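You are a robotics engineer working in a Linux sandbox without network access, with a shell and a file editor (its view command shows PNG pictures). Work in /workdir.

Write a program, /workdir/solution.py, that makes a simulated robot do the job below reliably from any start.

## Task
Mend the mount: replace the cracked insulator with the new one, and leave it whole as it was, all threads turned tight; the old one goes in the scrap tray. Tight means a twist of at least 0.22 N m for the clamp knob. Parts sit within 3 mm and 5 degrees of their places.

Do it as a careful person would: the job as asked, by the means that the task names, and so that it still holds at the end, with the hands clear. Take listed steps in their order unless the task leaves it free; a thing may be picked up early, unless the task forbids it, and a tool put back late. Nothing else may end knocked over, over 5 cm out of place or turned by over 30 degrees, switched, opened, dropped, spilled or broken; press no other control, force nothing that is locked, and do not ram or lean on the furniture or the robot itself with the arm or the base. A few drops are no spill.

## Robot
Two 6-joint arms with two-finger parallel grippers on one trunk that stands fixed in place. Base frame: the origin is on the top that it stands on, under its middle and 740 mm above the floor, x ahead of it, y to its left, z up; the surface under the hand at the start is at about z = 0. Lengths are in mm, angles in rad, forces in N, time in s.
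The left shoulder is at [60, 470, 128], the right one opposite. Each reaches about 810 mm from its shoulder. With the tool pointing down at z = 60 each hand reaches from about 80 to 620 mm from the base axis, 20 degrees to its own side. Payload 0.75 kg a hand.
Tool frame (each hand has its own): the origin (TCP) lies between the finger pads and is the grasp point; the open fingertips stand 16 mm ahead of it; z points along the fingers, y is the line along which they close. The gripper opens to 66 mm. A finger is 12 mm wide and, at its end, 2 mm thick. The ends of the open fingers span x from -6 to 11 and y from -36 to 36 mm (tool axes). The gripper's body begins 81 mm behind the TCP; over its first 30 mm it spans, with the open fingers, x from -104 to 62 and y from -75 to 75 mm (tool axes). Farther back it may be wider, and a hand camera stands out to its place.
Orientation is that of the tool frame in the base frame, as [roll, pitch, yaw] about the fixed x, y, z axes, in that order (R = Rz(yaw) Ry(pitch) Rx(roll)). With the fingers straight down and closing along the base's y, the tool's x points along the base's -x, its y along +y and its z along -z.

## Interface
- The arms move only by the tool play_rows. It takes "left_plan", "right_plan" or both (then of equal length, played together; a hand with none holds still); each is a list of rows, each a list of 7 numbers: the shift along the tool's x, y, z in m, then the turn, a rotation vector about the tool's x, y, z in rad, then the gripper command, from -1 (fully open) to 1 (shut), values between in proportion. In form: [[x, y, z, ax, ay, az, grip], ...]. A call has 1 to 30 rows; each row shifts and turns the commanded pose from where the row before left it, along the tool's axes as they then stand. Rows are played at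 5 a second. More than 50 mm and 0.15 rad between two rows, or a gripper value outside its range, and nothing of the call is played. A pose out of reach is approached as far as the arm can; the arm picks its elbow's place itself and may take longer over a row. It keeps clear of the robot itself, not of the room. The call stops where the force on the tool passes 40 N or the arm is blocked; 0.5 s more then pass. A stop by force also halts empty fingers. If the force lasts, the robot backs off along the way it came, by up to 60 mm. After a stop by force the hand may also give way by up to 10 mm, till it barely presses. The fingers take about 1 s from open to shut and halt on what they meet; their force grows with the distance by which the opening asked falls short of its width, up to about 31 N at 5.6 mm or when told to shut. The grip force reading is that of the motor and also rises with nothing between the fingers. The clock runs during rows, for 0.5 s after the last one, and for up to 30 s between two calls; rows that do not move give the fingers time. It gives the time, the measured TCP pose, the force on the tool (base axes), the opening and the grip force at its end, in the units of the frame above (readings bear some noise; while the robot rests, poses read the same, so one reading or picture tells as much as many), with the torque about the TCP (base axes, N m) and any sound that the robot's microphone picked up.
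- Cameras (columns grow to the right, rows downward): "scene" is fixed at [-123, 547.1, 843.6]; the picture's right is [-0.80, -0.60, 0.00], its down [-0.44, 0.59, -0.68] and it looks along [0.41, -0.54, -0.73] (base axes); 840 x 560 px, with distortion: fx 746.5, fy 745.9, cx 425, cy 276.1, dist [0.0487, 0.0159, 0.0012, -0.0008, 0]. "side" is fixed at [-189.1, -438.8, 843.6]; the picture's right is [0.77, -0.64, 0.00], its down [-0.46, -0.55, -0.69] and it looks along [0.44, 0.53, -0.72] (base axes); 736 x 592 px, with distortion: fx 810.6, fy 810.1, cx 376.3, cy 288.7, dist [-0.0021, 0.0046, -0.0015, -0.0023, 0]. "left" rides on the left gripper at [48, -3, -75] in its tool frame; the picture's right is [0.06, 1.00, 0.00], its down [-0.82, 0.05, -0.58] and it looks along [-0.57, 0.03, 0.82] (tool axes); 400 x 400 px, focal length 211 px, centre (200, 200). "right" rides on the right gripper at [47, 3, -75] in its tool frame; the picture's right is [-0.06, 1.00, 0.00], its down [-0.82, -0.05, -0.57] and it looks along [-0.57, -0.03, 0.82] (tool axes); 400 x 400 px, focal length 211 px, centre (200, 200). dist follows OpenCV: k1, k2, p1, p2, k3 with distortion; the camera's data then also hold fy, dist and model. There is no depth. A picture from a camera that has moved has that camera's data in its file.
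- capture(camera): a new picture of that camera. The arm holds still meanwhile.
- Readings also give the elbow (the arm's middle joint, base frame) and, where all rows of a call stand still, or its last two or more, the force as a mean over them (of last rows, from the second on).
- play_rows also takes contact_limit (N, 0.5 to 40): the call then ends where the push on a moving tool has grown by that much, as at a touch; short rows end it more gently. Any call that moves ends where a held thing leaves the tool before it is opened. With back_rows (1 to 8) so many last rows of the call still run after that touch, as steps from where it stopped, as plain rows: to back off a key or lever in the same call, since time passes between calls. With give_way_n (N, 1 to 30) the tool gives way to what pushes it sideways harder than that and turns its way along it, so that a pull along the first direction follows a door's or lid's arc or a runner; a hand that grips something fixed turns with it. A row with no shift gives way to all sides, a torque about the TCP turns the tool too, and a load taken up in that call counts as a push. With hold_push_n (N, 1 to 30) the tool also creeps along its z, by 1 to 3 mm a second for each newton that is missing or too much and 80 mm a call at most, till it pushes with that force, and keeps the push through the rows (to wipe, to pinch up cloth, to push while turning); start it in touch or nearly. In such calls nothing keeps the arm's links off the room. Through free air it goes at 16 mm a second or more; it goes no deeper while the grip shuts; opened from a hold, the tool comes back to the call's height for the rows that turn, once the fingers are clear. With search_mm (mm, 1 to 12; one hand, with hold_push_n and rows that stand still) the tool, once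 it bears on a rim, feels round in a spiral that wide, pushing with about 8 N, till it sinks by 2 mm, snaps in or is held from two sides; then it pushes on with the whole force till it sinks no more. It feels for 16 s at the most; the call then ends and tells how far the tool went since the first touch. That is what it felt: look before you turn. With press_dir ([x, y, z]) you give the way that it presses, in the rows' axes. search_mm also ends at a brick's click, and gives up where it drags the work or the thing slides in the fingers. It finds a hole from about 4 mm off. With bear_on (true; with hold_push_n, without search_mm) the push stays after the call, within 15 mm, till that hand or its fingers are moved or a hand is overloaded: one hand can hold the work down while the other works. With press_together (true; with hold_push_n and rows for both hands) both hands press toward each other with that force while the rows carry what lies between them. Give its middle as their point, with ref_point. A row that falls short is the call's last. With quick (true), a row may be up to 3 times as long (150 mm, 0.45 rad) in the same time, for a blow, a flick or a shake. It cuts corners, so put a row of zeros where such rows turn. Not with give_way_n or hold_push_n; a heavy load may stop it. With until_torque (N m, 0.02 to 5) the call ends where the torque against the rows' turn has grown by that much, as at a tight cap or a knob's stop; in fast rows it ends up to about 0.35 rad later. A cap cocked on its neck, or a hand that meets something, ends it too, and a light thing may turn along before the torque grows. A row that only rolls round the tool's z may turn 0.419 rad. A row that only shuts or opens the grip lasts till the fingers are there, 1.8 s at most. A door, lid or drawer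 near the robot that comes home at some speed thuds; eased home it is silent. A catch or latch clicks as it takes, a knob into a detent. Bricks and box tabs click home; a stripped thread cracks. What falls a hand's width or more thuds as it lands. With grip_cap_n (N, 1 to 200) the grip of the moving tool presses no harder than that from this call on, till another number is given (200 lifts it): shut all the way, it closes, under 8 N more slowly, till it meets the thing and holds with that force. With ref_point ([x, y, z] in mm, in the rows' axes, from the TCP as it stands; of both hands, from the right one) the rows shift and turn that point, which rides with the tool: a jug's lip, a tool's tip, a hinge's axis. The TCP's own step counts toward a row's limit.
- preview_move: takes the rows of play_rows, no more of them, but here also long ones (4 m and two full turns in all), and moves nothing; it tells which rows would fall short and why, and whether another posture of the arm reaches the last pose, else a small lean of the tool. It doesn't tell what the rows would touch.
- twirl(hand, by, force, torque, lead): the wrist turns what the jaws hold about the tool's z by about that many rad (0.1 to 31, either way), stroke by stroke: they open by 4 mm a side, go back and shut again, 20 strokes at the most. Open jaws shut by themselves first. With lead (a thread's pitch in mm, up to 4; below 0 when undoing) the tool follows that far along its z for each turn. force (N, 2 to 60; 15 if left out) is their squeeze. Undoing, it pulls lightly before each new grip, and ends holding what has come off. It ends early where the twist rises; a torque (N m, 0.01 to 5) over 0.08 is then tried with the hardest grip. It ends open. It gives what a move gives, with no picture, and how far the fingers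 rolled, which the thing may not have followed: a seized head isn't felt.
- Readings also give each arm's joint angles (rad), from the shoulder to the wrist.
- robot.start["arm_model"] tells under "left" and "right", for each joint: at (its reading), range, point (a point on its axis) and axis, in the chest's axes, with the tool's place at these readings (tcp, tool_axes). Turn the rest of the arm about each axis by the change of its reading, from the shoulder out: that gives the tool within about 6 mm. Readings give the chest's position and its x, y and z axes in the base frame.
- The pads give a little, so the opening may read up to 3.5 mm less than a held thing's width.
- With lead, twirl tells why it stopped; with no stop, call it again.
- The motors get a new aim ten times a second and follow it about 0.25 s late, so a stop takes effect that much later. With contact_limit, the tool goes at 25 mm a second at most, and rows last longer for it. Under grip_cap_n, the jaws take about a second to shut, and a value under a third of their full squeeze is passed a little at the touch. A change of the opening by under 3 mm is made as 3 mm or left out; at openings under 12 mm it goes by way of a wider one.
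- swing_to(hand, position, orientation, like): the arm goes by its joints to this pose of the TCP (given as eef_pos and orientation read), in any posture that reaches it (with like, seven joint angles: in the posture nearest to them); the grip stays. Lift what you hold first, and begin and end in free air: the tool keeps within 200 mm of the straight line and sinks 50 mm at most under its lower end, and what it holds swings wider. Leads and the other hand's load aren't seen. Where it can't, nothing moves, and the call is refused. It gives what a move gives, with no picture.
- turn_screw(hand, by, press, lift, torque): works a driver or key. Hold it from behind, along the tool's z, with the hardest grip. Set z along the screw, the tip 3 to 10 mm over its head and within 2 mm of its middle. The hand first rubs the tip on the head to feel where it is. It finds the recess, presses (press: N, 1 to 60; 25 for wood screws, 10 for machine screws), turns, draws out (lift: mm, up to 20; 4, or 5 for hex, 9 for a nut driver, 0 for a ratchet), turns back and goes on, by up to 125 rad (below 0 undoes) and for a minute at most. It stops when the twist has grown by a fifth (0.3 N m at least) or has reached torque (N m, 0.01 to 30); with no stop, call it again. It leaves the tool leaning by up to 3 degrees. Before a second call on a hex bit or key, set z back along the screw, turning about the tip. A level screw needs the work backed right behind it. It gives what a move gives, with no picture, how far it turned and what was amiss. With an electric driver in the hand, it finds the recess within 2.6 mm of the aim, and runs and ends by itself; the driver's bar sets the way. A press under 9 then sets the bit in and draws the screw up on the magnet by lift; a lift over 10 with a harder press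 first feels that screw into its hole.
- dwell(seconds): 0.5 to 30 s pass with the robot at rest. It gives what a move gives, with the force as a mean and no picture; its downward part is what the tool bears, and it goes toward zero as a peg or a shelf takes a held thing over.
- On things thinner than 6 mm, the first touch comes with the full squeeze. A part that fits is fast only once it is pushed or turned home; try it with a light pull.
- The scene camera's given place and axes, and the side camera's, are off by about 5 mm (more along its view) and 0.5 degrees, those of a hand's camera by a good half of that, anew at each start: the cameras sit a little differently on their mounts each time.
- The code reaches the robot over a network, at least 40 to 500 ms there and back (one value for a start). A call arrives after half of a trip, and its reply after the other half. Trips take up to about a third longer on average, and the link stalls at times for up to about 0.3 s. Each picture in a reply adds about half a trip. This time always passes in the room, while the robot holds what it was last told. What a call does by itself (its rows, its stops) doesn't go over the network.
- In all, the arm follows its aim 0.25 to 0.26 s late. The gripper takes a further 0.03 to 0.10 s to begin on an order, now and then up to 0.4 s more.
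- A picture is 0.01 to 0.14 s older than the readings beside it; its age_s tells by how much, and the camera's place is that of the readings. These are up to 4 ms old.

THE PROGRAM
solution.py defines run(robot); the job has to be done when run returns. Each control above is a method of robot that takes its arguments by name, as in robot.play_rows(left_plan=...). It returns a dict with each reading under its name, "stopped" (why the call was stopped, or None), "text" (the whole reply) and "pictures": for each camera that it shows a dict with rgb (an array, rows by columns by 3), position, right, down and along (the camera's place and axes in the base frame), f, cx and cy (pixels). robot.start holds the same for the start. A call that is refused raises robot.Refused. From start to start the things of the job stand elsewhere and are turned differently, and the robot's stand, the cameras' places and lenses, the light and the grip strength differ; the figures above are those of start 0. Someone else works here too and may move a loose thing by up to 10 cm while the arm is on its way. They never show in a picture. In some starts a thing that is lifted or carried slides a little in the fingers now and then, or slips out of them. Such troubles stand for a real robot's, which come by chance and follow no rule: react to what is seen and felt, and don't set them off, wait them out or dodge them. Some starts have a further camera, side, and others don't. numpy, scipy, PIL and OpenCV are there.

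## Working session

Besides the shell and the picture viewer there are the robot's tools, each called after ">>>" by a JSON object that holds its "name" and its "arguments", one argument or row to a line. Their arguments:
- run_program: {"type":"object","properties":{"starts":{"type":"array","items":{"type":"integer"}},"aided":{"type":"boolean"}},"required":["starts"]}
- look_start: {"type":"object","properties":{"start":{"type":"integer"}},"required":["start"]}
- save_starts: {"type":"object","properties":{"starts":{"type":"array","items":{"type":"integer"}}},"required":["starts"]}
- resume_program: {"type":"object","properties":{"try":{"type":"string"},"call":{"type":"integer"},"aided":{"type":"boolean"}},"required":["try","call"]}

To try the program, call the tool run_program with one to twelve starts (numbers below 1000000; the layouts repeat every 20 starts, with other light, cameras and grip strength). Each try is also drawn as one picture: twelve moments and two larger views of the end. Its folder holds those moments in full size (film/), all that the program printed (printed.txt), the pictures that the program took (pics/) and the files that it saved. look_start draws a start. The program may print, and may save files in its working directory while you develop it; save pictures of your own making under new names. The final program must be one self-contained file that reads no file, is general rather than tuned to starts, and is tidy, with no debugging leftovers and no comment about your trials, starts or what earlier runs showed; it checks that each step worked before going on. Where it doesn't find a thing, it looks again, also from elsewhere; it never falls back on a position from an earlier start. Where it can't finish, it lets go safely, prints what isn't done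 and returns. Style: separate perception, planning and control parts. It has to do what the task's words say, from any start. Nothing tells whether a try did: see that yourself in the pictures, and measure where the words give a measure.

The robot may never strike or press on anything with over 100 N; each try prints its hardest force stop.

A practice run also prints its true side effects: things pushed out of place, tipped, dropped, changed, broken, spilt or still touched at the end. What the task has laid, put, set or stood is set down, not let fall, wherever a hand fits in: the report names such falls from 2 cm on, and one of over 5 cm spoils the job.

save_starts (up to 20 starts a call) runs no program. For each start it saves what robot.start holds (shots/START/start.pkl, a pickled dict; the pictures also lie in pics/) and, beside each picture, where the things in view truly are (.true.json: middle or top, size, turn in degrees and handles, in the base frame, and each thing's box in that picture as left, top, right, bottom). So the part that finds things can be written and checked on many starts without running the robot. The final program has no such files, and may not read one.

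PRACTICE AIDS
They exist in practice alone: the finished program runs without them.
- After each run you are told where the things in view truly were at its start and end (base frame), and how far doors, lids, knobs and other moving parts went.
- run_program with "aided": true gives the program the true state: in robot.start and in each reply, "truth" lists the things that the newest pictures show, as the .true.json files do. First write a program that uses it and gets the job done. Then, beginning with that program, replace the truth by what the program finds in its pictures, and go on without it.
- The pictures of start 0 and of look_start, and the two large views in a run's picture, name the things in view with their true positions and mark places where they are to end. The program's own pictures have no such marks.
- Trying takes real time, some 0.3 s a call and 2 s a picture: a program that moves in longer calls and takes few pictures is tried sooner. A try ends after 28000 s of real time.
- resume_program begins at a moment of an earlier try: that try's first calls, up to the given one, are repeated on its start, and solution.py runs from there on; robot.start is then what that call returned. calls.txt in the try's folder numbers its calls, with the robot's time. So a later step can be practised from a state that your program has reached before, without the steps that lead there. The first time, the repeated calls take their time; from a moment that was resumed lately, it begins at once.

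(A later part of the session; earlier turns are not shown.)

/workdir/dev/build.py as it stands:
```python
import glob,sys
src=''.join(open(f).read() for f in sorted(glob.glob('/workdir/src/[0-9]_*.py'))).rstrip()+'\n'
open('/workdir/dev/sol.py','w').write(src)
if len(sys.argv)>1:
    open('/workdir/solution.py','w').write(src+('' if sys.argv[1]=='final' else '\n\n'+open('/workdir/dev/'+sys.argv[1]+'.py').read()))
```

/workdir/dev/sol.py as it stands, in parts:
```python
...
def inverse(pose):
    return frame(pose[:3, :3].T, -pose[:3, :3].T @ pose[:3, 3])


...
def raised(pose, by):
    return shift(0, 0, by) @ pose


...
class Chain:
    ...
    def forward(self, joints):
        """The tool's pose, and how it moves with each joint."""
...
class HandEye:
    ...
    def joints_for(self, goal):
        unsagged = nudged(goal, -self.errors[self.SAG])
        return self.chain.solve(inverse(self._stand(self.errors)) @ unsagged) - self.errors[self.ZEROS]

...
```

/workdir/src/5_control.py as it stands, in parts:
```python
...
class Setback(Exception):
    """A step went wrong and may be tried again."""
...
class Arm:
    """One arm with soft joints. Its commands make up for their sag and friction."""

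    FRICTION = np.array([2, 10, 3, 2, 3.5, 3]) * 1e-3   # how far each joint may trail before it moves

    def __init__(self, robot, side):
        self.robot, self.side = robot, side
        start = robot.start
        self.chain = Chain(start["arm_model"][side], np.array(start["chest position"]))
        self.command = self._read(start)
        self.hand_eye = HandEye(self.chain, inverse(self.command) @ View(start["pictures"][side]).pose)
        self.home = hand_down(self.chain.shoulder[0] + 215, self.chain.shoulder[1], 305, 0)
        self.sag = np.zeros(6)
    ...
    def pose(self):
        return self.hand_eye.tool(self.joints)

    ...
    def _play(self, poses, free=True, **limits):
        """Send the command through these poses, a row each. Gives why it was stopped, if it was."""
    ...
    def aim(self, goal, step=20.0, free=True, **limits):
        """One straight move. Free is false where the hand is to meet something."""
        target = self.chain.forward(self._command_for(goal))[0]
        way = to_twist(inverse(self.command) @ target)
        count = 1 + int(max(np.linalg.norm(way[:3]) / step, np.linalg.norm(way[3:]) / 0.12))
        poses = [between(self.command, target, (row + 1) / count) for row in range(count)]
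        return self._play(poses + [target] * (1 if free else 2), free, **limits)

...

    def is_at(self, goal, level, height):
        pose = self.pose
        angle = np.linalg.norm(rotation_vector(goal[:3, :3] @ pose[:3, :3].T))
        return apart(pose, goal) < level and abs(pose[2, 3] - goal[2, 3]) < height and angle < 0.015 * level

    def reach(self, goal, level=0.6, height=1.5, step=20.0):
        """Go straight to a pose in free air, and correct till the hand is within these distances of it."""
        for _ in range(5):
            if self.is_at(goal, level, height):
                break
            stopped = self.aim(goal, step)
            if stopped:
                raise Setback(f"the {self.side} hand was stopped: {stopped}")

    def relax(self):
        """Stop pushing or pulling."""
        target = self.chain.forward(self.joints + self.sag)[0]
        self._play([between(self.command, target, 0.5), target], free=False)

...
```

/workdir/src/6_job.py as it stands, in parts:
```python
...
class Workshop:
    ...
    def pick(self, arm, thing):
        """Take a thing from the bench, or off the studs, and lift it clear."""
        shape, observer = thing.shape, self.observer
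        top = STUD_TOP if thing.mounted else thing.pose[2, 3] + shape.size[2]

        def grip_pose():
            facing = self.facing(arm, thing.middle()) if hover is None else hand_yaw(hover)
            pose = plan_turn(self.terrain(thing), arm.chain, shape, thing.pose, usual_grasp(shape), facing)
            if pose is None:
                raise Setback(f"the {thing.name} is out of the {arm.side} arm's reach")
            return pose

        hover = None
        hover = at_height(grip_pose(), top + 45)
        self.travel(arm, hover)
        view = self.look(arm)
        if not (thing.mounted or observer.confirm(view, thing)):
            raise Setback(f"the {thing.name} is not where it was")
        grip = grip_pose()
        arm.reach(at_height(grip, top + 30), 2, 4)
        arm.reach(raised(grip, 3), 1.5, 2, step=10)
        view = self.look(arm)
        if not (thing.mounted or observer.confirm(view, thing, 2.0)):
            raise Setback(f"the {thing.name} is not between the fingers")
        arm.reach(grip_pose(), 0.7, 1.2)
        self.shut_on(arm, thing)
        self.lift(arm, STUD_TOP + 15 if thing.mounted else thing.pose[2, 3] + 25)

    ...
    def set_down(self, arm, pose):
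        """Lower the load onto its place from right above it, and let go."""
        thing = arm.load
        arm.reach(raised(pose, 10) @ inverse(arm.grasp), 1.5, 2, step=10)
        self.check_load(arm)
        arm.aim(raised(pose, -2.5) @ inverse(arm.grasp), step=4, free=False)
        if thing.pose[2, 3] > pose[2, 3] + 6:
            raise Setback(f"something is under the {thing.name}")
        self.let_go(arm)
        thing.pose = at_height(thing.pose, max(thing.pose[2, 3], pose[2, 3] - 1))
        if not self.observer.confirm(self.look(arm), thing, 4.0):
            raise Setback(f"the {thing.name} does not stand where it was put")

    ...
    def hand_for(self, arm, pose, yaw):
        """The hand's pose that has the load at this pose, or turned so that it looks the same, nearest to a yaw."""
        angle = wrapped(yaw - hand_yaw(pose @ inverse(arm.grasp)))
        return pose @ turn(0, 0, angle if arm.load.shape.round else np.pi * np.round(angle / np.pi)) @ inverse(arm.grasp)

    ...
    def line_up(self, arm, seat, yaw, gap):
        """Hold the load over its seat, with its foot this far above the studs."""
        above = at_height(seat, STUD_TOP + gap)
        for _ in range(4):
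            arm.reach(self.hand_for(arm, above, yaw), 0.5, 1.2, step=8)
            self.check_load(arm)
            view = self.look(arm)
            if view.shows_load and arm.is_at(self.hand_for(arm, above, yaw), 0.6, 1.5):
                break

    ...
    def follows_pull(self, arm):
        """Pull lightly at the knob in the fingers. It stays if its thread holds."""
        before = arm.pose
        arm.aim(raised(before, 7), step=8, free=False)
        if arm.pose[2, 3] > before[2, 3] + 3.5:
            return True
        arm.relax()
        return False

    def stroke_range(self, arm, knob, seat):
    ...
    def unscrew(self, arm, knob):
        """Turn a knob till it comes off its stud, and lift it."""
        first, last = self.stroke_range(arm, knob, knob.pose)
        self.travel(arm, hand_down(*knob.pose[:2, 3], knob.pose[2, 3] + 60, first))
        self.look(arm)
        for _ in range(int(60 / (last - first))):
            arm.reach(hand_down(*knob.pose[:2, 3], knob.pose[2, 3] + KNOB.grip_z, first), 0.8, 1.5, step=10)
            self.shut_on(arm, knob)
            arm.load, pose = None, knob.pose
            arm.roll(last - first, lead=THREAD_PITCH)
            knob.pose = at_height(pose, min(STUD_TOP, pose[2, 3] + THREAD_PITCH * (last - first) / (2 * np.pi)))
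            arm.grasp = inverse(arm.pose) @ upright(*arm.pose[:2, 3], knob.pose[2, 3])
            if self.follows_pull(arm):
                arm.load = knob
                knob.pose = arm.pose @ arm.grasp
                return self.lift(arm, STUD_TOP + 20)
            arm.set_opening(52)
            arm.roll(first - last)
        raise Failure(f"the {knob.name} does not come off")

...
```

>>> {"name": "run_program", "arguments": {
  "starts": [6,10],
  "aided": true
}}

```text
start 6: the program ran to its end; ended at 161 s after 100 calls; force stops 0; side effects: none; picture: runs/012_start6/film.png
truly, at the start (base frame, mm): insulator middle [250.0, 192.0, 23.0], turned -78.0 degrees; insulator middle [280.0, -55.0, 38.0], turned -90.0 degrees; copper feed bar middle [280.0, 0.0, 64.0], turned -90.0 degrees; electrode holder middle [280.0, 0.0, 79.0], turned -90.0 degrees; clamp knob middle [280.0, 55.0, 94.0], turned -90.0 degrees; clamp knob middle [280.0, -55.0, 94.0], turned -90.0 degrees; cracked insulator middle [280.0, 55.0, 38.0], turned -90.0 degrees; scrap tray top [332.0, -228.0, 4.0], turned -128.0 degrees; scrap tray middle [332.0, -228.0, 18.0], turned -128.0 degrees; leaflet middle [582.0, -28.0, 133.0], turned -99.0 degrees
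truly, at the end (base frame, mm): insulator middle [250.0, 192.0, 23.0], turned -78.0 degrees; insulator middle [280.0, -55.0, 38.0], turned -90.0 degrees; copper feed bar middle [280.0, 0.0, 64.0], turned -90.0 degrees; electrode holder middle [280.0, 0.0, 79.0], turned -90.0 degrees; clamp knob middle [280.0, 55.0, 94.0], turned -90.0 degrees; clamp knob middle [280.0, -55.0, 94.0], turned -90.0 degrees; cracked insulator middle [280.0, 55.0, 38.0], turned -90.0 degrees; scrap tray top [332.0, -228.0, 4.0], turned -128.0 degrees; scrap tray middle [332.0, -228.0, 18.0], turned -128.0 degrees
   8.7
   down  -1.3  -0.5  -9.8 q   4.0  -1.9   2.4  -2.9  -3.5   9.0
C 0 q   0.5  -5.4  10.4   7.0  -5.0  -3.3 | tcp  -2.0   1.0  -0.4 | -0.11  0.38 -0.15
C 1 q   2.2   2.3  -6.1  -2.4   6.3  -0.0 | tcp  -0.5  -0.4   0.7 |  0.17 -0.09 -0.15
C 2 q   2.1   9.9 -13.5   1.6   4.0   6.3 | tcp  -0.6  -2.7  -0.9 | -0.00  0.09  0.25
C 3 q  -2.5  -4.0   9.3   1.2  -7.0  -5.3 | tcp   0.7   1.1  -0.8 | -0.11  0.03 -0.15
C 4 q  -3.4   4.4  -4.2  -0.2   1.9  -0.9 | tcp   1.8  -0.1  -0.9 |  0.11  0.02  0.14
   later   1.7   0.2  -1.5
   down   1.5   0.2  -5.4 q  -3.0   2.5  -2.9  -0.2   2.4  -0.5
   down   1.4   0.4  -9.1 q  -2.9   0.9  -4.6  -0.2   5.7  -0.5
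right (230, -55, 118, 2.5) [ 1.  1.  1.  1. -1.  1.]   0.0   8.7  21.0  -0.0 -29.7   0.0
A 0 q  -5.3  -2.3  -3.3   2.4   6.7  -5.4 | tcp   1.6  -1.1   2.0 | -0.00  0.15 -0.02
A 1 q   2.5   0.1   1.2  -3.8   0.3   3.9 | tcp  -0.5  -0.2  -0.4 | -0.16 -0.16 -0.02
A 2 q   2.0   1.0  -0.6   2.1  -4.7   1.9 | tcp  -0.8   1.5  -0.3 |  0.27  0.01 -0.02
A 3 q   2.4  -2.5   5.6  -4.1  -2.6   4.8 | tcp  -0.6  -0.8  -0.5 | -0.11 -0.20 -0.08
A 4 q  -0.5   0.9   1.4   0.9   1.2  -2.3 | tcp  -0.2  -0.6  -0.8 | -0.17  0.12  0.09
   later  -0.3  -0.8  -1.4
   down  -0.3   0.2  -5.4 q   1.0   4.4  -5.4  -0.5   6.9   1.6
   down  -0.2   0.6 -10.1 q   0.3   5.2  -7.7   1.5   7.9   0.3
B 0 q   2.7  -5.3   5.4   2.1  -4.3   2.6 | tcp  -1.7   0.1   0.8 |  0.27  0.01 -0.02
B 1 q  -0.0   1.9   0.2   1.6  -4.1   0.0 | tcp  -0.0   0.8  -0.9 |  0.14  0.04 -0.02
B 2 q  -1.4  -2.1   0.8  -0.4  -0.3  -2.9 | tcp   0.6  -0.4   0.7 |  0.07 -0.05  0.09
B 3 q   1.3   3.1  -3.8  -1.1   4.6  -1.1 | tcp  -0.3   0.2  -0.3 | -0.23  0.03  0.15
B 4 q   1.1   1.9  -1.3  -0.2  -1.2   3.5 | tcp  -0.2   0.7  -0.5 |  0.03 -0.02 -0.14
   later  -0.4   0.6  -0.8
   down  -0.6   0.2  -5.5 q   1.5  -0.2   2.0  -0.2  -2.4   3.9
   down  -0.7   0.2  -9.8 q   0.8  -1.2   1.1   1.9  -1.0   2.7
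C 0 q   2.6  -0.9   1.1  -0.2  -0.7  -5.0 | tcp  -1.1   0.3   0.1 |  0.03 -0.02  0.44
C 1 q  -1.7   1.3  -1.0   2.4   0.7  -1.8 | tcp   0.3  -0.0  -0.3 | -0.00  0.15 -0.02
C 2 q   1.3  -6.3   6.2   1.6  -2.0   0.3 | tcp  -1.3  -0.8   1.0 |  0.14  0.04  0.03
C 3 q  -0.4   5.8 -11.0  -1.6   7.3   0.4 | tcp   1.0   1.2   0.6 | -0.14 -0.04 -0.02
C 4 q  -2.2   1.4  10.2   4.4 -11.0  -3.9 | tcp  -0.1  -0.6  -3.6 |  0.06  0.24  0.03
   later  -0.2  -0.6  -3.7
   down  -0.7   0.4  -7.0 q  -0.3   3.6   1.3   4.9  -2.4  -2.2
   down  -0.9   0.4 -10.7 q   0.3   1.1   0.7   4.4  -1.3  -1.5

start 10: the program ran to its end; ended at 162 s after 101 calls; force stops 0; side effects: none; picture: runs/012_start10/film.png
truly, at the start (base frame, mm): insulator middle [161.0, 177.0, 23.0], turned 114.0 degrees; insulator middle [280.0, 45.0, 38.0], turned -90.0 degrees; copper feed bar middle [280.0, 100.0, 64.0], turned -90.0 degrees; electrode holder middle [280.0, 100.0, 79.0], turned -90.0 degrees; clamp knob middle [280.0, 155.0, 94.0], turned -90.0 degrees; clamp knob middle [280.0, 45.0, 94.0], turned -90.0 degrees; cracked insulator middle [280.0, 155.0, 38.0], turned -90.0 degrees; scrap tray top [137.0, -99.0, 4.0], turned -79.0 degrees; leaflet middle [591.0, 156.0, 133.0], turned -101.0 degrees
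truly, at the end (base frame, mm): insulator middle [161.0, 177.0, 23.0], turned 114.0 degrees; insulator middle [280.0, 45.0, 38.0], turned -90.0 degrees; copper feed bar middle [280.0, 100.0, 64.0], turned -90.0 degrees; electrode holder middle [280.0, 100.0, 79.0], turned -90.0 degrees; clamp knob middle [280.0, 155.0, 94.0], turned -90.0 degrees; clamp knob middle [280.0, 45.0, 94.0], turned -90.0 degrees; cracked insulator middle [280.0, 155.0, 38.0], turned -90.0 degrees; scrap tray top [137.0, -99.0, 4.0], turned -79.0 degrees
  -0.2
   down  -0.8  -0.1 -10.8 q   2.8  -2.0   6.1  -2.9  -7.0   0.8
C 0 q   4.1   0.5  -2.9   6.4   4.2   0.5 | tcp  -3.2  -0.8   0.6 |  0.00  0.38 -0.15
C 1 q  -2.1  -0.0   0.0   1.5  -3.7   4.1 | tcp   0.9  -0.5  -0.0 | -0.23  0.02  0.37
C 2 q  -0.9  -0.6   1.3  -0.6  -0.9  -5.4 | tcp   0.5   0.3  -0.1 | -0.00 -0.03 -0.26
C 3 q  -0.0   0.5   1.8   0.3  -1.2   4.3 | tcp  -0.1   0.2  -0.8 |  0.06  0.03  0.25
C 4 q   1.0   1.0  -1.4  -1.5  -0.1  -3.3 | tcp  -0.1  -0.4  -0.1 | -0.00 -0.09 -0.26
   later  -0.2  -0.2  -0.6
   down  -0.3  -0.3  -5.5 q   1.6   2.0  -1.7  -2.1   1.1  -2.6
   down  -0.6   0.6 -10.5 q   1.0  -0.2   2.0  -0.5   1.2  -3.5
right (230, -55, 118, 2.5) [ 1.  1.  1.  1. -1.  1.]  -0.0   8.7  21.0  -0.0 -29.7   0.0
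A 0 q   1.1  -0.9   3.5  -5.4  -7.0   1.8 | tcp   0.7   0.2  -0.6 |  0.12 -0.38  0.03
A 1 q  -2.3   0.7  -2.4   6.4   5.9  -2.4 | tcp  -0.4  -0.4   0.4 | -0.08  0.42 -0.08
A 2 q  -2.1   0.0  -1.1   3.9   3.8  -1.7 | tcp  -0.0  -0.5   0.3 | -0.06  0.26 -0.08
A 3 q   2.0   0.3   4.0  -0.9  -7.8   0.7 | tcp  -0.5   0.7  -1.3 |  0.17 -0.12  0.09
A 4 q   0.2  -1.3   3.0  -0.2  -2.3  -1.3 | tcp  -0.2  -0.3  -0.3 |  0.03 -0.02  0.09
   later  -0.6  -0.2  -0.9
   down  -0.8  -0.1  -4.6 q   2.3  -0.4  -0.7  -1.6   3.2   1.1
   down  -0.7  -0.1  -9.1 q   2.0  -0.7  -2.1  -1.6   4.8   0.9
B 0 q   1.4   1.8  -0.1   3.6  -4.3   6.0 | tcp  -0.9   1.3  -0.8 |  0.21  0.13 -0.31
B 1 q  -1.4   1.4  -2.1   2.9   3.7   0.3 | tcp  -0.0  -0.2  -0.0 | -0.10  0.22 -0.14
B 2 q  -1.4  -1.5   3.6   0.4  -0.6   0.9 | tcp   0.2  -1.0  -0.4 | -0.07  0.05 -0.14
B 3 q  -0.6  -0.8   1.3  -1.4  -1.8  -2.8 | tcp   0.5  -0.2   0.0 |  0.04 -0.10  0.15
B 4 q   1.0   2.5   1.4  -2.6  -1.5   4.1 | tcp  -0.0  -0.1  -1.5 | -0.18 -0.08 -0.14
   later  -0.1  -0.2  -1.7
   down  -0.4   0.3  -5.7 q   0.9   1.9  -0.6   0.4   0.2   3.2
   down  -0.7   0.2  -9.4 q   1.8  -1.8   0.7  -0.4  -0.5   4.3
C 0 q   0.1  -1.8   2.5   2.1  -0.7  -5.0 | tcp  -0.6  -0.3   0.1 |  0.05  0.11  0.26
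C 1 q   2.3   3.7  -5.7  -3.6   4.6   5.6 | tcp  -0.1   0.7   0.0 | -0.21 -0.13 -0.14
C 2 q  -0.7  -1.2   5.9   2.9  -5.9   1.0 | tcp  -0.4  -0.3  -1.2 |  0.12  0.12 -0.14
C 3 q   1.4  -1.1   2.4  -2.4  -2.3   1.4 | tcp  -0.2  -0.1  -0.2 |  0.00 -0.15  0.03
C 4 q  -0.2   1.2  -1.9  -0.2   0.1  -0.8 | tcp   0.3   0.4  -0.0 |  0.03 -0.02  0.03
   later   0.1   0.3  -0.4
   down   0.3   0.7  -5.0 q  -0.7   1.1  -1.6   1.6  -1.4  -2.7
   down   0.1   0.8  -9.7 q  -0.5   2.3  -4.6   2.2   2.4  -2.6
```

```bash
cd /workdir; cat runs/012_start6/printed.txt | sed 's/   */ /g'; cat runs/012_start10/printed.txt | sed 's/   */ /g' | cut -d'|' -f2 | paste -sd' ' | fold -w 200
```

```text
left (230, 105, 118, 1.0) [ 1. 1. 1. 1. -1. 1.] 0.0 10.6 20.2 0.0 -30.8 -0.0
A 0 q -1.1 -5.8 1.5 -0.4 -2.0 -4.4 | tcp 0.5 0.2 1.9 | -0.32 -0.18 -0.19
A 1 q -1.0 -3.0 2.9 -2.7 -0.1 3.4 | tcp 0.5 1.1 0.4 | 0.05 -0.14 0.21
A 2 q 3.9 -1.8 4.3 0.9 -4.9 2.3 | tcp -1.7 -0.5 -0.5 | -0.15 -0.01 -0.08
A 3 q 0.3 -1.4 7.2 1.4 -7.4 0.4 | tcp -0.6 0.4 -1.5 | -0.11 0.03 0.03
A 4 q -0.6 4.0 -8.1 -1.5 9.3 1.4 | tcp 0.7 -0.2 0.7 | 0.30 0.05 0.09
 later 0.5 0.0 0.4
 down 0.3 0.1 -4.4 q -0.1 2.6 -5.8 -1.5 8.4 2.0
 down 0.5 -0.1 -9.0 q -0.3 3.0 -7.8 -1.5 10.0 1.8
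B 0 q -0.2 1.0 1.3 2.1 -3.0 2.7 | tcp -0.2 -0.3 -0.8 | -0.08 0.09 0.21
B 1 q -3.7 -0.3 -1.3 2.0 0.9 -9.8 | tcp 1.1 0.3 0.5 | -0.08 0.08 -0.31
B 2 q 2.2 0.8 1.3 -4.5 -1.3 7.2 | tcp -0.1 0.1 -0.7 | 0.14 -0.20 0.21
B 3 q 0.0 0.7 -1.0 2.0 -0.4 -4.0 | tcp -0.2 -0.5 -0.0 | -0.08 0.08 -0.20
B 4 q -2.6 0.3 2.4 2.0 -3.4 -4.7 | tcp 0.6 0.3 -0.8 | -0.08 0.08 -0.08
 later 0.5 0.4 -1.1
 down 0.5 0.3 -5.3 q -2.7 0.2 0.8 2.7 -0.7 -5.0
 down -0.4 0.4 -10.5 q -0.5 -1.5 3.9 2.0 -3.1 -2.6
C 0 q 3.2 1.7 -2.3 -1.5 -1.5 10.2 | tcp -0.5 -1.3 -0.0 | -0.08 -0.13 0.38
C 1 q 0.6 -0.2 -5.3 -1.4 7.1 0.6 | tcp 0.1 -0.1 1.6 | 0.11 -0.03 -0.02
C 2 q -5.3 -1.0 3.8 1.5 -4.4 -4.2 | tcp 1.6 1.0 -0.7 | -0.11 0.03 0.09
C 3 q 3.7 -6.0 9.1 -0.9 -4.5 2.5 | tcp -1.9 1.0 -0.2 | -0.05 -0.08 -0.08
C 4 q 1.4 -1.0 4.2 -0.9 -4.5 0.3 | tcp -0.5 0.1 -0.8 | -0.05 -0.08 -0.08
 later -0.6 0.2 -1.1
 down -0.5 -0.5 -5.8 q 1.5 1.8 0.2 0.3 -1.5 -0.0
 down -0.7 -0.8 -11.0 q 2.3 2.7 -0.4 0.3 -1.9 0.7
left (200, 0, 115, -1.57) [ 1. 1. 1. 1. -1. 1.] -0.0 6.7 22.7 -0.0 -29.4 0.0
A 0 q -1.8 6.1 -11.8 2.9 8.7 0.2 | tcp 0.6 -1.0 0.5 | 0.11 0.21 0.14
A 1 q 1.5 -2.8 4.3 0.7 -2.4 3.8 | tcp -1.0 0.3 0.1 | -0.06 0.02 0.14
A 2 q -1.5 2.1 -0.7 1.0 1.0 0.8 | tcp 0.5 0.2 -0.8 | 0.11 0.09 0.14
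A 3 q -1.2 1.6 -1.9 0.0 -1.7 -7.8 | tcp 0.8 -0.6 -0.2 | -0.11 -0.03 -0.38
A 4 q 2.5 -0.7 0.5 -1.5 -0.2 7.2 | tcp -0.9 -0.2 0.2 | 0.00 -0.09 0.25
 later -1.0 -0.0 -0.2
 down -0.9 -0.2 -4.9 q 2.6 -0.0 -0.3 -1.8 0.8 7.3
 down -0.8 0.1 -9.5 q 2.1 -1.9 1.4 -1.6 0.0 6.8
B 0 q 1.6 -0.7 -0.2 2.1 -0.6 -5.4 | tcp -1.1 -0.5 0.4 | -0.11 0.09 -0.38
B 1 q 0.3 -5.4 7.9 -1.5 -3.0 2.9 | tcp -0.2 1.3 0.3 | 0.00 -0.09 0.14
B 2 q 1.5 2.3 0.3 0.7 0.8 3.8 | tcp -0.9 -0.0 -1.2 | 0.17 0.09 0.14
B 3 q -2.9 1.8 -4.0 2.1 0.8 -8.8 | tcp 1.2 -0.5 0.3 | -0.11 0.09 -0.32
B 4 q 2.7 -2.6 2.2 -2.9 -2.6 7.6 | tcp -0.7 -0.2 0.6 | -0.11 -0.21 0.25
 later -0.8 -0.1 0.3
 down -1.3 -0.0 -5.6 q 3.7 -3.2 7.4 -2.9 -7.1 8.7
 down -1.3 -0.5 -9.8 q 4.0 -1.9 2.4 -2.9 -3.5 9.0
C 0 q 0.5 -5.4 10.4 7.0 -5.0 -3.3 | tcp -2.0 1.0 -0.4 | -0.11 0.38 -0.15
C 1 q 2.2 2.3 -6.1 -2.4 6.3 -0.0 | tcp -0.5 -0.4 0.7 | 0.17 -0.09 -0.15
C 2 q 2.1 9.9 -13.5 1.6 4.0 6.3 | tcp -0.6 -2.7 -0.9 | -0.00 0.09 0.25
C 3 q -2.5 -4.0 9.3 1.2 -7.0 -5.3 | tcp 0.7 1.1 -0.8 | -0.11 0.03 -0.15
C 4 q -3.4 4.4 -4.2 -0.2 1.9 -0.9 | tcp 1.8 -0.1 -0.9 | 0.11 0.02 0.14
 later 1.7 0.2 -1.5
 down 1.5 0.2 -5.4 q -3.0 2.5 -2.9 -0.2 2.4 -0.5
 down 1.4 0.4 -9.1 q -2.9 0.9 -4.6 -0.2 5.7 -0.5
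right (230, -55, 118, 2.5) [ 1. 1. 1. 1. -1. 1.] 0.0 8.7 21.0 -0.0 -29.7 0.0
A 0 q -5.3 -2.3 -3.3 2.4 6.7 -5.4 | tcp 1.6 -1.1 2.0 | -0.00 0.15 -0.02
A 1 q 2.5 0.1 1.2 -3.8 0.3 3.9 | tcp -0.5 -0.2 -0.4 | -0.16 -0.16 -0.02
A 2 q 2.0 1.0 -0.6 2.1 -4.7 1.9 | tcp -0.8 1.5 -0.3 | 0.27 0.01 -0.02
A 3 q 2.4 -2.5 5.6 -4.1 -2.6 4.8 | tcp -0.6 -0.8 -0.5 | -0.11 -0.20 -0.08
A 4 q -0.5 0.9 1.4 0.9 1.2 -2.3 | tcp -0.2 -0.6 -0.8 | -0.17 0.12 0.09
 later -0.3 -0.8 -1.4
 down -0.3 0.2 -5.4 q 1.0 4.4 -5.4 -0.5 6.9 1.6
 down -0.2 0.6 -10.1 q 0.3 5.2 -7.7 1.5 7.9 0.3
B 0 q 2.7 -5.3 5.4 2.1 -4.3 2.6 | tcp -1.7 0.1 0.8 | 0.27 0.01 -0.02
B 1 q -0.0 1.9 0.2 1.6 -4.1 0.0 | tcp -0.0 0.8 -0.9 | 0.14 0.04 -0.02
B 2 q -1.4 -2.1 0.8 -0.4 -0.3 -2.9 | tcp 0.6 -0.4 0.7 | 0.07 -0.05 0.09
B 3 q 1.3 3.1 -3.8 -1.1 4.6 -1.1 | tcp -0.3 0.2 -0.3 | -0.23 0.03 0.15
B 4 q 1.1 1.9 -1.3 -0.2 -1.2 3.5 | tcp -0.2 0.7 -0.5 | 0.03 -0.02 -0.14
 later -0.4 0.6 -0.8
 down -0.6 0.2 -5.5 q 1.5 -0.2 2.0 -0.2 -2.4 3.9
 down -0.7 0.2 -9.8 q 0.8 -1.2 1.1 1.9 -1.0 2.7
C 0 q 2.6 -0.9 1.1 -0.2 -0.7 -5.0 | tcp -1.1 0.3 0.1 | 0.03 -0.02 0.44
C 1 q -1.7 1.3 -1.0 2.4 0.7 -1.8 | tcp 0.3 -0.0 -0.3 | -0.00 0.15 -0.02
C 2 q 1.3 -6.3 6.2 1.6 -2.0 0.3 | tcp -1.3 -0.8 1.0 | 0.14 0.04 0.03
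C 3 q -0.4 5.8 -11.0 -1.6 7.3 0.4 | tcp 1.0 1.2 0.6 | -0.14 -0.04 -0.02
C 4 q -2.2 1.4 10.2 4.4 -11.0 -3.9 | tcp -0.1 -0.6 -3.6 | 0.06 0.24 0.03
 later -0.2 -0.6 -3.7
 down -0.7 0.4 -7.0 q -0.3 3.6 1.3 4.9 -2.4 -2.2
 down -0.9 0.4 -10.7 q 0.3 1.1 0.7 4.4 -1.3 -1.5
left (230, 105, 118, 1.0) [ 1. 1. 1. 1. -1. 1.] -0.0 10.6 20.2 0.0 -30.8 -0.0  tcp 2.0 0.3 1.5   tcp -0.2 -0.2 -0.2   tcp -0.7 0.5 -0.4   tcp 0.2 -0.4 -0.9   tcp 0.2 -0.7 0.4   later -0.0 -0.5 -0.1  d
own -0.0 -1.0 -4.1 q 2.0 2.1 -6.2 -2.1 4.6 4.3  down -0.6 -0.5 -9.6 q 2.9 0.5 -2.2 -2.1 2.2 5.2  tcp -1.5 0.0 0.1   tcp -0.5 -0.9 -1.1   tcp 0.2 -0.3 -0.5   tcp -0.7 -0.2 0.5   tcp 0.5 0.4 0.8   later
 0.3 0.6 0.4  down 0.3 0.3 -5.0 q 0.3 -0.7 1.0 -2.7 -0.6 -0.3  down 0.3 0.4 -9.4 q -0.4 -0.5 -1.4 -1.6 3.3 -1.2  tcp -0.5 0.1 -0.8   tcp -0.2 -0.3 0.6   tcp 0.6 -0.3 -0.2   tcp -0.0 -0.7 0.3   tcp 0.5
 1.2 0.5   later 0.3 1.3 0.1  down 0.4 0.7 -4.6 q -1.5 -2.3 1.8 -0.3 -0.0 0.2  down -0.2 0.9 -10.2 q -0.3 -2.9 4.8 -0.3 -2.4 1.4 left (200, 0, 115, -1.57) [ 1. 1. 1. 1. -1. 1.] 0.0 6.7 22.7 -0.0 -29.4
 0.0  tcp 1.6 0.2 1.0   tcp 0.4 -0.1 -1.0   tcp -0.2 0.4 0.2   tcp -0.0 0.7 0.7   tcp 0.4 -0.4 0.5   later 0.2 -0.3 -0.0  down 0.1 -0.1 -4.6 q -0.8 0.4 -2.0 1.6 2.1 0.4  down -0.0 -0.9 -9.0 q -0.9 3.2
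 -8.7 3.5 6.5 -0.1  tcp -1.4 0.3 -1.0   tcp 0.5 -0.1 0.1   tcp -0.4 -0.2 -0.4   tcp 0.9 -0.6 0.4   tcp 0.1 -0.3 -0.6   later -0.1 -0.2 -1.0  down -0.3 -0.2 -5.8 q 1.9 -1.4 5.0 -2.9 -6.5 -0.2  down -0.
8 -0.1 -10.8 q 2.8 -2.0 6.1 -2.9 -7.0 0.8  tcp -3.2 -0.8 0.6   tcp 0.9 -0.5 -0.0   tcp 0.5 0.3 -0.1   tcp -0.1 0.2 -0.8   tcp -0.1 -0.4 -0.1   later -0.2 -0.2 -0.6  down -0.3 -0.3 -5.5 q 1.6 2.0 -1.7 
-2.1 1.1 -2.6  down -0.6 0.6 -10.5 q 1.0 -0.2 2.0 -0.5 1.2 -3.5 right (230, -55, 118, 2.5) [ 1. 1. 1. 1. -1. 1.] -0.0 8.7 21.0 -0.0 -29.7 0.0  tcp 0.7 0.2 -0.6   tcp -0.4 -0.4 0.4   tcp -0.0 -0.5 0.3 
  tcp -0.5 0.7 -1.3   tcp -0.2 -0.3 -0.3   later -0.6 -0.2 -0.9  down -0.8 -0.1 -4.6 q 2.3 -0.4 -0.7 -1.6 3.2 1.1  down -0.7 -0.1 -9.1 q 2.0 -0.7 -2.1 -1.6 4.8 0.9  tcp -0.9 1.3 -0.8   tcp -0.0 -0.2 -
0.0   tcp 0.2 -1.0 -0.4   tcp 0.5 -0.2 0.0   tcp -0.0 -0.1 -1.5   later -0.1 -0.2 -1.7  down -0.4 0.3 -5.7 q 0.9 1.9 -0.6 0.4 0.2 3.2  down -0.7 0.2 -9.4 q 1.8 -1.8 0.7 -0.4 -0.5 4.3  tcp -0.6 -0.3 0.
1   tcp -0.1 0.7 0.0   tcp -0.4 -0.3 -1.2   tcp -0.2 -0.1 -0.2   tcp 0.3 0.4 -0.0   later 0.1 0.3 -0.4  down 0.3 0.7 -5.0 q -0.7 1.1 -1.6 1.6 -1.4 -2.7  down 0.1 0.8 -9.7 q -0.5 2.3 -4.6 2.2 2.4 -2.6
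```

```bash
cd /workdir; python - <<'E'
p='/workdir/src/5_control.py'; s=open(p).read()
s=s.replace('''    FRICTION = np.array([2, 10, 3, 2, 3.5, 3]) * 1e-3   # how far each joint may trail before it moves
''','''    FRICTION = np.array([2.5, 13, 4.5, 3, 4, 3.5]) * 1e-3   # how far each joint trails its command
    RUN_UP = np.array([14, 48, 33, 18, 33, 20]) * 1e-3      # enough to get each joint sliding
''')
s=s.replace('''        for _ in range(5):
            if self.is_at(goal, level, height):
                break
            stopped = self.aim(goal, step)
            if stopped:
                raise Setback(f"the {self.side} hand was stopped: {stopped}")
''','''        for attempt in range(6):
            if self.is_at(goal, level, height):
                break
            finely = level < 2 and (attempt > 0 or self.is_at(goal, 4, 4))
            stopped = self._settle(goal, 0.9 if attempt < 2 else 0.5) if finely else self.aim(goal, step)
            if stopped:
                raise Setback(f"the {self.side} hand was stopped: {stopped}")
''')
s=s.replace('''    def is_at(self''','''    def _settle(self, goal, gain):
        """Back off upward and come in again, for joints that stick make no small steps."""
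        joints = self.hand_eye.joints_for(goal)
        way = np.sign(self.hand_eye.joints_for(raised(goal, -10)) - joints)
        sideways = self.chain.forward(joints)[1][:3]
        way[[0, 3, 5]] = 1, -np.sign(sideways[:, 0] @ sideways[:, 3]), 1
        end = joints + self.sag + way * self.FRICTION
        shares = (0.6, 1, 1, 0.8, 0.6, 0.4, 0.2, 0, 0)
        stopped = self._play([self.chain.forward(end - share * way * self.RUN_UP)[0] for share in shares], free=False)
        if not stopped:
            self.sag += gain * (joints - self.joints)
        return stopped

    def is_at(self''')
open(p,'w').write(s)
p='/workdir/src/6_job.py'; s=open(p).read()
s=s.replace('''        before = arm.pose
        arm.aim(raised(before, 7), step=8, free=False)
        if arm.pose[2, 3] > before[2, 3] + 3.5:
            return True
        arm.relax()
        return False
''','''        start = arm.pose[2, 3]
        for least in (1.3, 4.5):
            arm.aim(raised(arm.pose, 7), step=8, free=False)
            if arm.pose[2, 3] < start + least:
                arm.relax()
                return False
        return True
''')
s=s.replace("first), 0.8, 1.5","first), 1.0, 2")
s=s.replace("arm.reach(raised(grip, 3), 1.5, 2, step=10)","arm.reach(raised(grip, 3), 2.5, 3, step=10)").replace("arm.reach(grip_pose(), 0.7, 1.2)","arm.reach(grip_pose(), 1.0, 1.2)")
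s=s.replace("arm.reach(raised(pose, 10) @ inverse(arm.grasp), 1.5, 2, step=10)","arm.reach(raised(pose, 10) @ inverse(arm.grasp), 2, 2, step=10)")
s=s.replace("arm.reach(self.hand_for(arm, above, yaw), 0.5, 1.2, step=8)","arm.reach(self.hand_for(arm, above, yaw), 0.6, 1.5, step=8)").replace("yaw), 0.6, 1.5):","yaw), 0.8, 2):")
open(p,'w').write(s)
E
python dev/build.py tail
```

```text
(no output)
```

>>> {"name": "run_program", "arguments": {
  "starts": [6],
  "aided": true
}}

```text
start 6: the program ran to its end; ended at 288 s after 134 calls; force stops 0; side effects: none; picture: runs/013_start6/film.png
truly, at the start (base frame, mm): insulator middle [250.0, 192.0, 23.0], turned -78.0 degrees; insulator middle [280.0, -55.0, 38.0], turned -90.0 degrees; copper feed bar middle [280.0, 0.0, 64.0], turned -90.0 degrees; electrode holder middle [280.0, 0.0, 79.0], turned -90.0 degrees; clamp knob middle [280.0, 55.0, 94.0], turned -90.0 degrees; clamp knob middle [280.0, -55.0, 94.0], turned -90.0 degrees; cracked insulator middle [280.0, 55.0, 38.0], turned -90.0 degrees; scrap tray top [332.0, -228.0, 4.0], turned -128.0 degrees; scrap tray middle [332.0, -228.0, 18.0], turned -128.0 degrees; leaflet middle [582.0, -28.0, 133.0], turned -99.0 degrees
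truly, at the end (base frame, mm): insulator middle [250.0, 192.0, 23.0], turned -78.0 degrees; insulator middle [280.0, -55.0, 38.0], turned -90.0 degrees; copper feed bar middle [280.0, 0.0, 64.0], turned -90.0 degrees; electrode holder middle [280.0, 0.0, 79.0], turned -90.0 degrees; clamp knob middle [708.0, 690.0, 19.0], turned 110.0 degrees; clamp knob middle [237.0, -162.0, 12.0], turned -168.0 degrees; cracked insulator middle [280.0, 55.0, 38.0], turned -90.0 degrees; scrap tray top [332.0, -228.0, 4.0], turned -128.0 degrees; scrap tray middle [332.0, -228.0, 18.0], turned -128.0 degrees; leaflet middle [582.0, -28.0, 133.0], turned -99.0 degrees
e 0.0 -0.1 -6.7 | 0.6 0.2 0.2 F -3 5 -24 w 35.0
[101]     roll 5.40 (276.1 49.4 107.4 yaw 91 lean 0.3) F 3 -4 8 T [0.29, 0.23, -0.07] w 35.0
[102]     press (276.1 49.4 114.4 yaw 91 lean 0.3) e -0.0 -0.3 -6.9 | 0.0 0.2 0.2 F -1 2 -20 w 35.0
[109]     roll 5.40 (275.6 51.6 107.7 yaw 91 lean 0.8) F -0 5 2 T [-0.03, 0.23, -0.09] w 35.7
[110]     press (275.6 51.6 114.7 yaw 91 lean 0.8) e 0.1 0.1 -6.8 | 0.6 0.1 0.6 F -1 7 -21 w 35.7
[117]     roll 5.40 (275.7 50.8 109.1 yaw 92 lean 0.5) F 3 -1 8 T [-0.11, 0.11, -0.08] w 35.3
[118]     press (275.7 50.8 116.1 yaw 92 lean 0.5) e 0.2 0.9 -6.3 | 0.5 0.3 -0.3 F -2 6 -20 w 35.0
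[124]     roll 5.40 (275.5 49.3 110.5 yaw 91 lean 0.1) F 7 -9 -1 T [0.15, 0.03, 0.0] w 35.0
[125]     press (275.5 49.3 117.5 yaw 91 lean 0.1) e -0.5 1.9 -5.0 | 0.5 0.3 0.0 F 0 -0 -5 w 35.0
[126]     press (275.0 51.2 119.5 yaw 91 lean 0.6) e -1.2 1.4 -5.0 | 0.5 0.3 0.1 F -1 0 -5 w 35.0
[133]     reach (274.3 48.9 111.7 yaw 142 lean 0.0) n=4 e 0.0 0.0 -0.6 | 0.1 0.3 0.1 F -1 1 2 w 51.8
[134]     RAISED Setback the fingers missed the clamp knob
Traceback (most recent call last):
  File "solution.py", line 1634, in run
    _run(_Proxy(robot))
    ~~~~^^^^^^^^^^^^^^^
  File "solution.py", line 1501, in run
    shop.take_off(part)
    ~~~~~~~~~~~~~^^^^^^
  File "solution.py", line 1558, in new
    r = old(self, *a, **k)
  File "solution.py", line 1459, in take_off
    self.unscrew(arm, thing)
    ~~~~~~~~~~~~^^^^^^^^^^^^
  File "solution.py", line 1558, in new
    r = old(self, *a, **k)
  File "solution.py", line 1409, in unscrew
    self.shut_on(arm, knob)
    ~~~~~~~~~~~~^^^^^^^^^^^
  File "solution.py", line 1252, in shut_on
    raise Setback(f"the fingers missed the {thing.name}")
<run_path>.Setback: the fingers missed the clamp knob
Traceback (most recent call last):
  File "solution.py", line 1634, in run
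    _run(_Proxy(robot))
    ~~~~^^^^^^^^^^^^^^^
  File "solution.py", line 1501, in run
    shop.take_off(part)
    ~~~~~~~~~~~~~^^^^^^
  File "solution.py", line 1558, in new
    r = old(self, *a, **k)
  File "solution.py", line 1459, in take_off
    self.unscrew(arm, thing)
    ~~~~~~~~~~~~^^^^^^^^^^^^
  File "solution.py", line 1558, in new
    r = old(self, *a, **k)
  File "solution.py", line 1409, in unscrew
    self.shut_on(arm, knob)
    ~~~~~~~~~~~~^^^^^^^^^^^
  File "solution.py", line 1252, in shut_on
    raise Setback(f"the fingers missed the {thing.name}")
<run_path>.Setback: the fingers missed the clamp knob

calls 134 cpu 17
```

```bash
cd /workdir; grep -v -E 'travel|withdraw' runs/013_start6/printed.txt | tail -n +22 | sed 's/   */ /g; s/ lean 0.0//' | cut -c1-190
```

```text
[ 30] press (272.9 -61.0 109.3 yaw -144 lean 0.5) e 0.0 -0.2 -6.7 | -0.1 0.1 -0.0 F -1 -4 -22 w 35.7
[ 36] roll 5.40 (274.3 -60.4 106.4 yaw -144 lean 0.3) F -3 -4 5 T [0.41, -0.07, -0.07] w 35.0
[ 37] press (274.3 -60.4 113.4 yaw -144 lean 0.3) e 0.1 -0.2 -6.9 | -0.1 0.2 0.4 F -2 -4 -20 w 35.0
[ 45] roll 5.40 (273.4 -60.7 107.9 yaw -144 lean 0.2) F 2 5 12 T [0.21, -0.04, -0.04] w 35.3
[ 46] press (273.4 -60.7 114.9 yaw -144 lean 0.2) e -0.2 -0.5 -6.5 | -0.2 0.2 0.5 F -2 -2 -19 w 35.3
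[ 52] roll 5.40 (273.3 -60.7 109.4 yaw -144 lean 0.1) F -3 -6 4 T [0.46, -0.06, -0.06] w 36.0
[ 53] press (273.3 -60.7 116.4 yaw -144 lean 0.1) e 0.2 -0.1 -7.0 | -0.3 0.3 0.3 F -4 -8 -21 w 36.0
[ 59] roll 5.40 (273.6 -60.6 108.1 yaw -144 lean 0.3) F -3 -6 3 T [0.38, -0.08, -0.06] w 35.7
[ 60] press (273.6 -60.6 115.1 yaw -144 lean 0.3) e 0.2 -0.2 -6.9 | -0.2 0.2 0.3 F -2 -4 -21 w 35.7
[ 66] roll 5.40 (273.9 -60.4 110.5 yaw -144 lean 0.1) F -3 -4 4 T [0.33, -0.09, -0.02] w 35.0
[ 67] press (273.9 -60.4 117.5 yaw -144 lean 0.1) e -0.8 -1.5 -2.7 | -0.7 0.5 0.2 F -2 -4 -6 w 35.0
[ 68] press (273.1 -61.9 121.8 yaw -143 lean 0.9) e -0.8 -1.4 -3.3 | -0.6 0.3 -0.1 F -2 -4 -6 w 35.0
[ 70] look right (273.8 -65.6 126.9 yaw -144 lean 2.4) mount 1.00/55 d -1.4 0.2 -0.3 | 0.1 0.1 0.0
 clamp knob 0.77/36 d -0.1 -0.0 -0.2 | -0.1 0.1 -0.0 grasp -0.1 -0.1 20.9 at (273.3 -66.3 106.1 yaw 0 lean 2.5) TRUE 272.9 -65.1 foot 105.0 tilt 3
[ 70] park right
[ 73] look right (229.7 -164.2 93.0 yaw 90 lean 0.6) mount 0.99/83 d -1.3 0.1 0.9 | 0.2 0.1 0.1
 clamp knob 0.76/37 d -0.2 -0.2 -0.1 | -0.5 0.8 -0.0 grasp -0.4 -0.0 21.0 at (230.0 -163.9 71.9 yaw -127 lean 1.3) TRUE 229.5 -165.4 foot 72.0 tilt 1
[ 73] set_down right (230.0 -164.0 0.0 yaw -126)
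[ 75] press (230.0 -163.9 18.5 yaw 90 lean 1.2) e 1.3 0.1 1.7 | -0.2 -0.0 0.1 F -0 2 11 w 35.0
[ 79] look right (232.2 -170.6 63.3 yaw 90 lean 2.2) mount 1.00/144 d -0.1 2.3 -0.2 | -0.1 0.3 0.0
[ 79] confirm True clamp knob 0.87/54 d 4.2 3.3 1.2 | 0.0 0.0 0.0 (232.1 -170.2 0.5 yaw -126 lean 0.3) TRUE 232.5 -168.4 foot 0.0 tilt 0
[ 79] take_off clamp knob
[ 79] unscrew left clamp knob
[ 84] look left (277.9 45.2 142.5 yaw 143 lean 0.9) mount 0.94/65 d -2.8 2.2 -2.1 | -0.2 -0.9 -0.3
[ 87] roll 5.40 (276.2 50.7 105.0 yaw 91 lean 0.5) F 3 -2 8 T [-0.14, 0.11, -0.06] w 35.3
[ 88] press (276.2 50.7 112.0 yaw 91 lean 0.5) e -0.0 0.5 -6.2 | 0.2 0.2 0.0 F -2 4 -25 w 35.3
[ 94] roll 5.40 (276.2 50.9 106.8 yaw 91 lean 0.3) F -0 4 3 T [-0.13, -0.18, -0.09] w 35.0
[ 95] press (276.2 50.9 113.8 yaw 91 lean 0.3) e 0.0 -0.1 -6.7 | 0.6 0.2 0.2 F -3 5 -24 w 35.0
[101] roll 5.40 (276.1 49.4 107.4 yaw 91 lean 0.3) F 3 -4 8 T [0.29, 0.23, -0.07] w 35.0
[102] press (276.1 49.4 114.4 yaw 91 lean 0.3) e -0.0 -0.3 -6.9 | 0.0 0.2 0.2 F -1 2 -20 w 35.0
[109] roll 5.40 (275.6 51.6 107.7 yaw 91 lean 0.8) F -0 5 2 T [-0.03, 0.23, -0.09] w 35.7
[110] press (275.6 51.6 114.7 yaw 91 lean 0.8) e 0.1 0.1 -6.8 | 0.6 0.1 0.6 F -1 7 -21 w 35.7
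[117] roll 5.40 (275.7 50.8 109.1 yaw 92 lean 0.5) F 3 -1 8 T [-0.11, 0.11, -0.08] w 35.3
[118] press (275.7 50.8 116.1 yaw 92 lean 0.5) e 0.2 0.9 -6.3 | 0.5 0.3 -0.3 F -2 6 -20 w 35.0
[124] roll 5.40 (275.5 49.3 110.5 yaw 91 lean 0.1) F 7 -9 -1 T [0.15, 0.03, 0.0] w 35.0
[125] press (275.5 49.3 117.5 yaw 91 lean 0.1) e -0.5 1.9 -5.0 | 0.5 0.3 0.0 F 0 -0 -5 w 35.0
[126] press (275.0 51.2 119.5 yaw 91 lean 0.6) e -1.2 1.4 -5.0 | 0.5 0.3 0.1 F -1 0 -5 w 35.0
[133] reach (274.3 48.9 111.7 yaw 142) n=4 e 0.0 0.0 -0.6 | 0.1 0.3 0.1 F -1 1 2 w 51.8
[134] RAISED Setback the fingers missed the clamp knob
Traceback (most recent call last):
 File "solution.py", line 1634, in run
 _run(_Proxy(robot))
 ~~~~^^^^^^^^^^^^^^^
 File "solution.py", line 1501, in run
 shop.take_off(part)
 ~~~~~~~~~~~~~^^^^^^
 File "solution.py", line 1558, in new
 r = old(self, *a, **k)
 File "solution.py", line 1459, in take_off
 self.unscrew(arm, thing)
 ~~~~~~~~~~~~^^^^^^^^^^^^
 File "solution.py", line 1558, in new
 r = old(self, *a, **k)
 File "solution.py", line 1409, in unscrew
 self.shut_on(arm, knob)
 ~~~~~~~~~~~~^^^^^^^^^^^
 File "solution.py", line 1252, in shut_on
 raise Setback(f"the fingers missed the {thing.name}")
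<run_path>.Setback: the fingers missed the clamp knob
Traceback (most recent call last):
 File "solution.py", line 1634, in run
 _run(_Proxy(robot))
 ~~~~^^^^^^^^^^^^^^^
 File "solution.py", line 1501, in run
 shop.take_off(part)
 ~~~~~~~~~~~~~^^^^^^
 File "solution.py", line 1558, in new
 r = old(self, *a, **k)
 File "solution.py", line 1459, in take_off
 self.unscrew(arm, thing)
 ~~~~~~~~~~~~^^^^^^^^^^^^
 File "solution.py", line 1558, in new
 r = old(self, *a, **k)
 File "solution.py", line 1409, in unscrew
 self.shut_on(arm, knob)
 ~~~~~~~~~~~~^^^^^^^^^^^
 File "solution.py", line 1252, in shut_on
 raise Setback(f"the fingers missed the {thing.name}")
<run_path>.Setback: the fingers missed the clamp knob

calls 134 cpu 17
```

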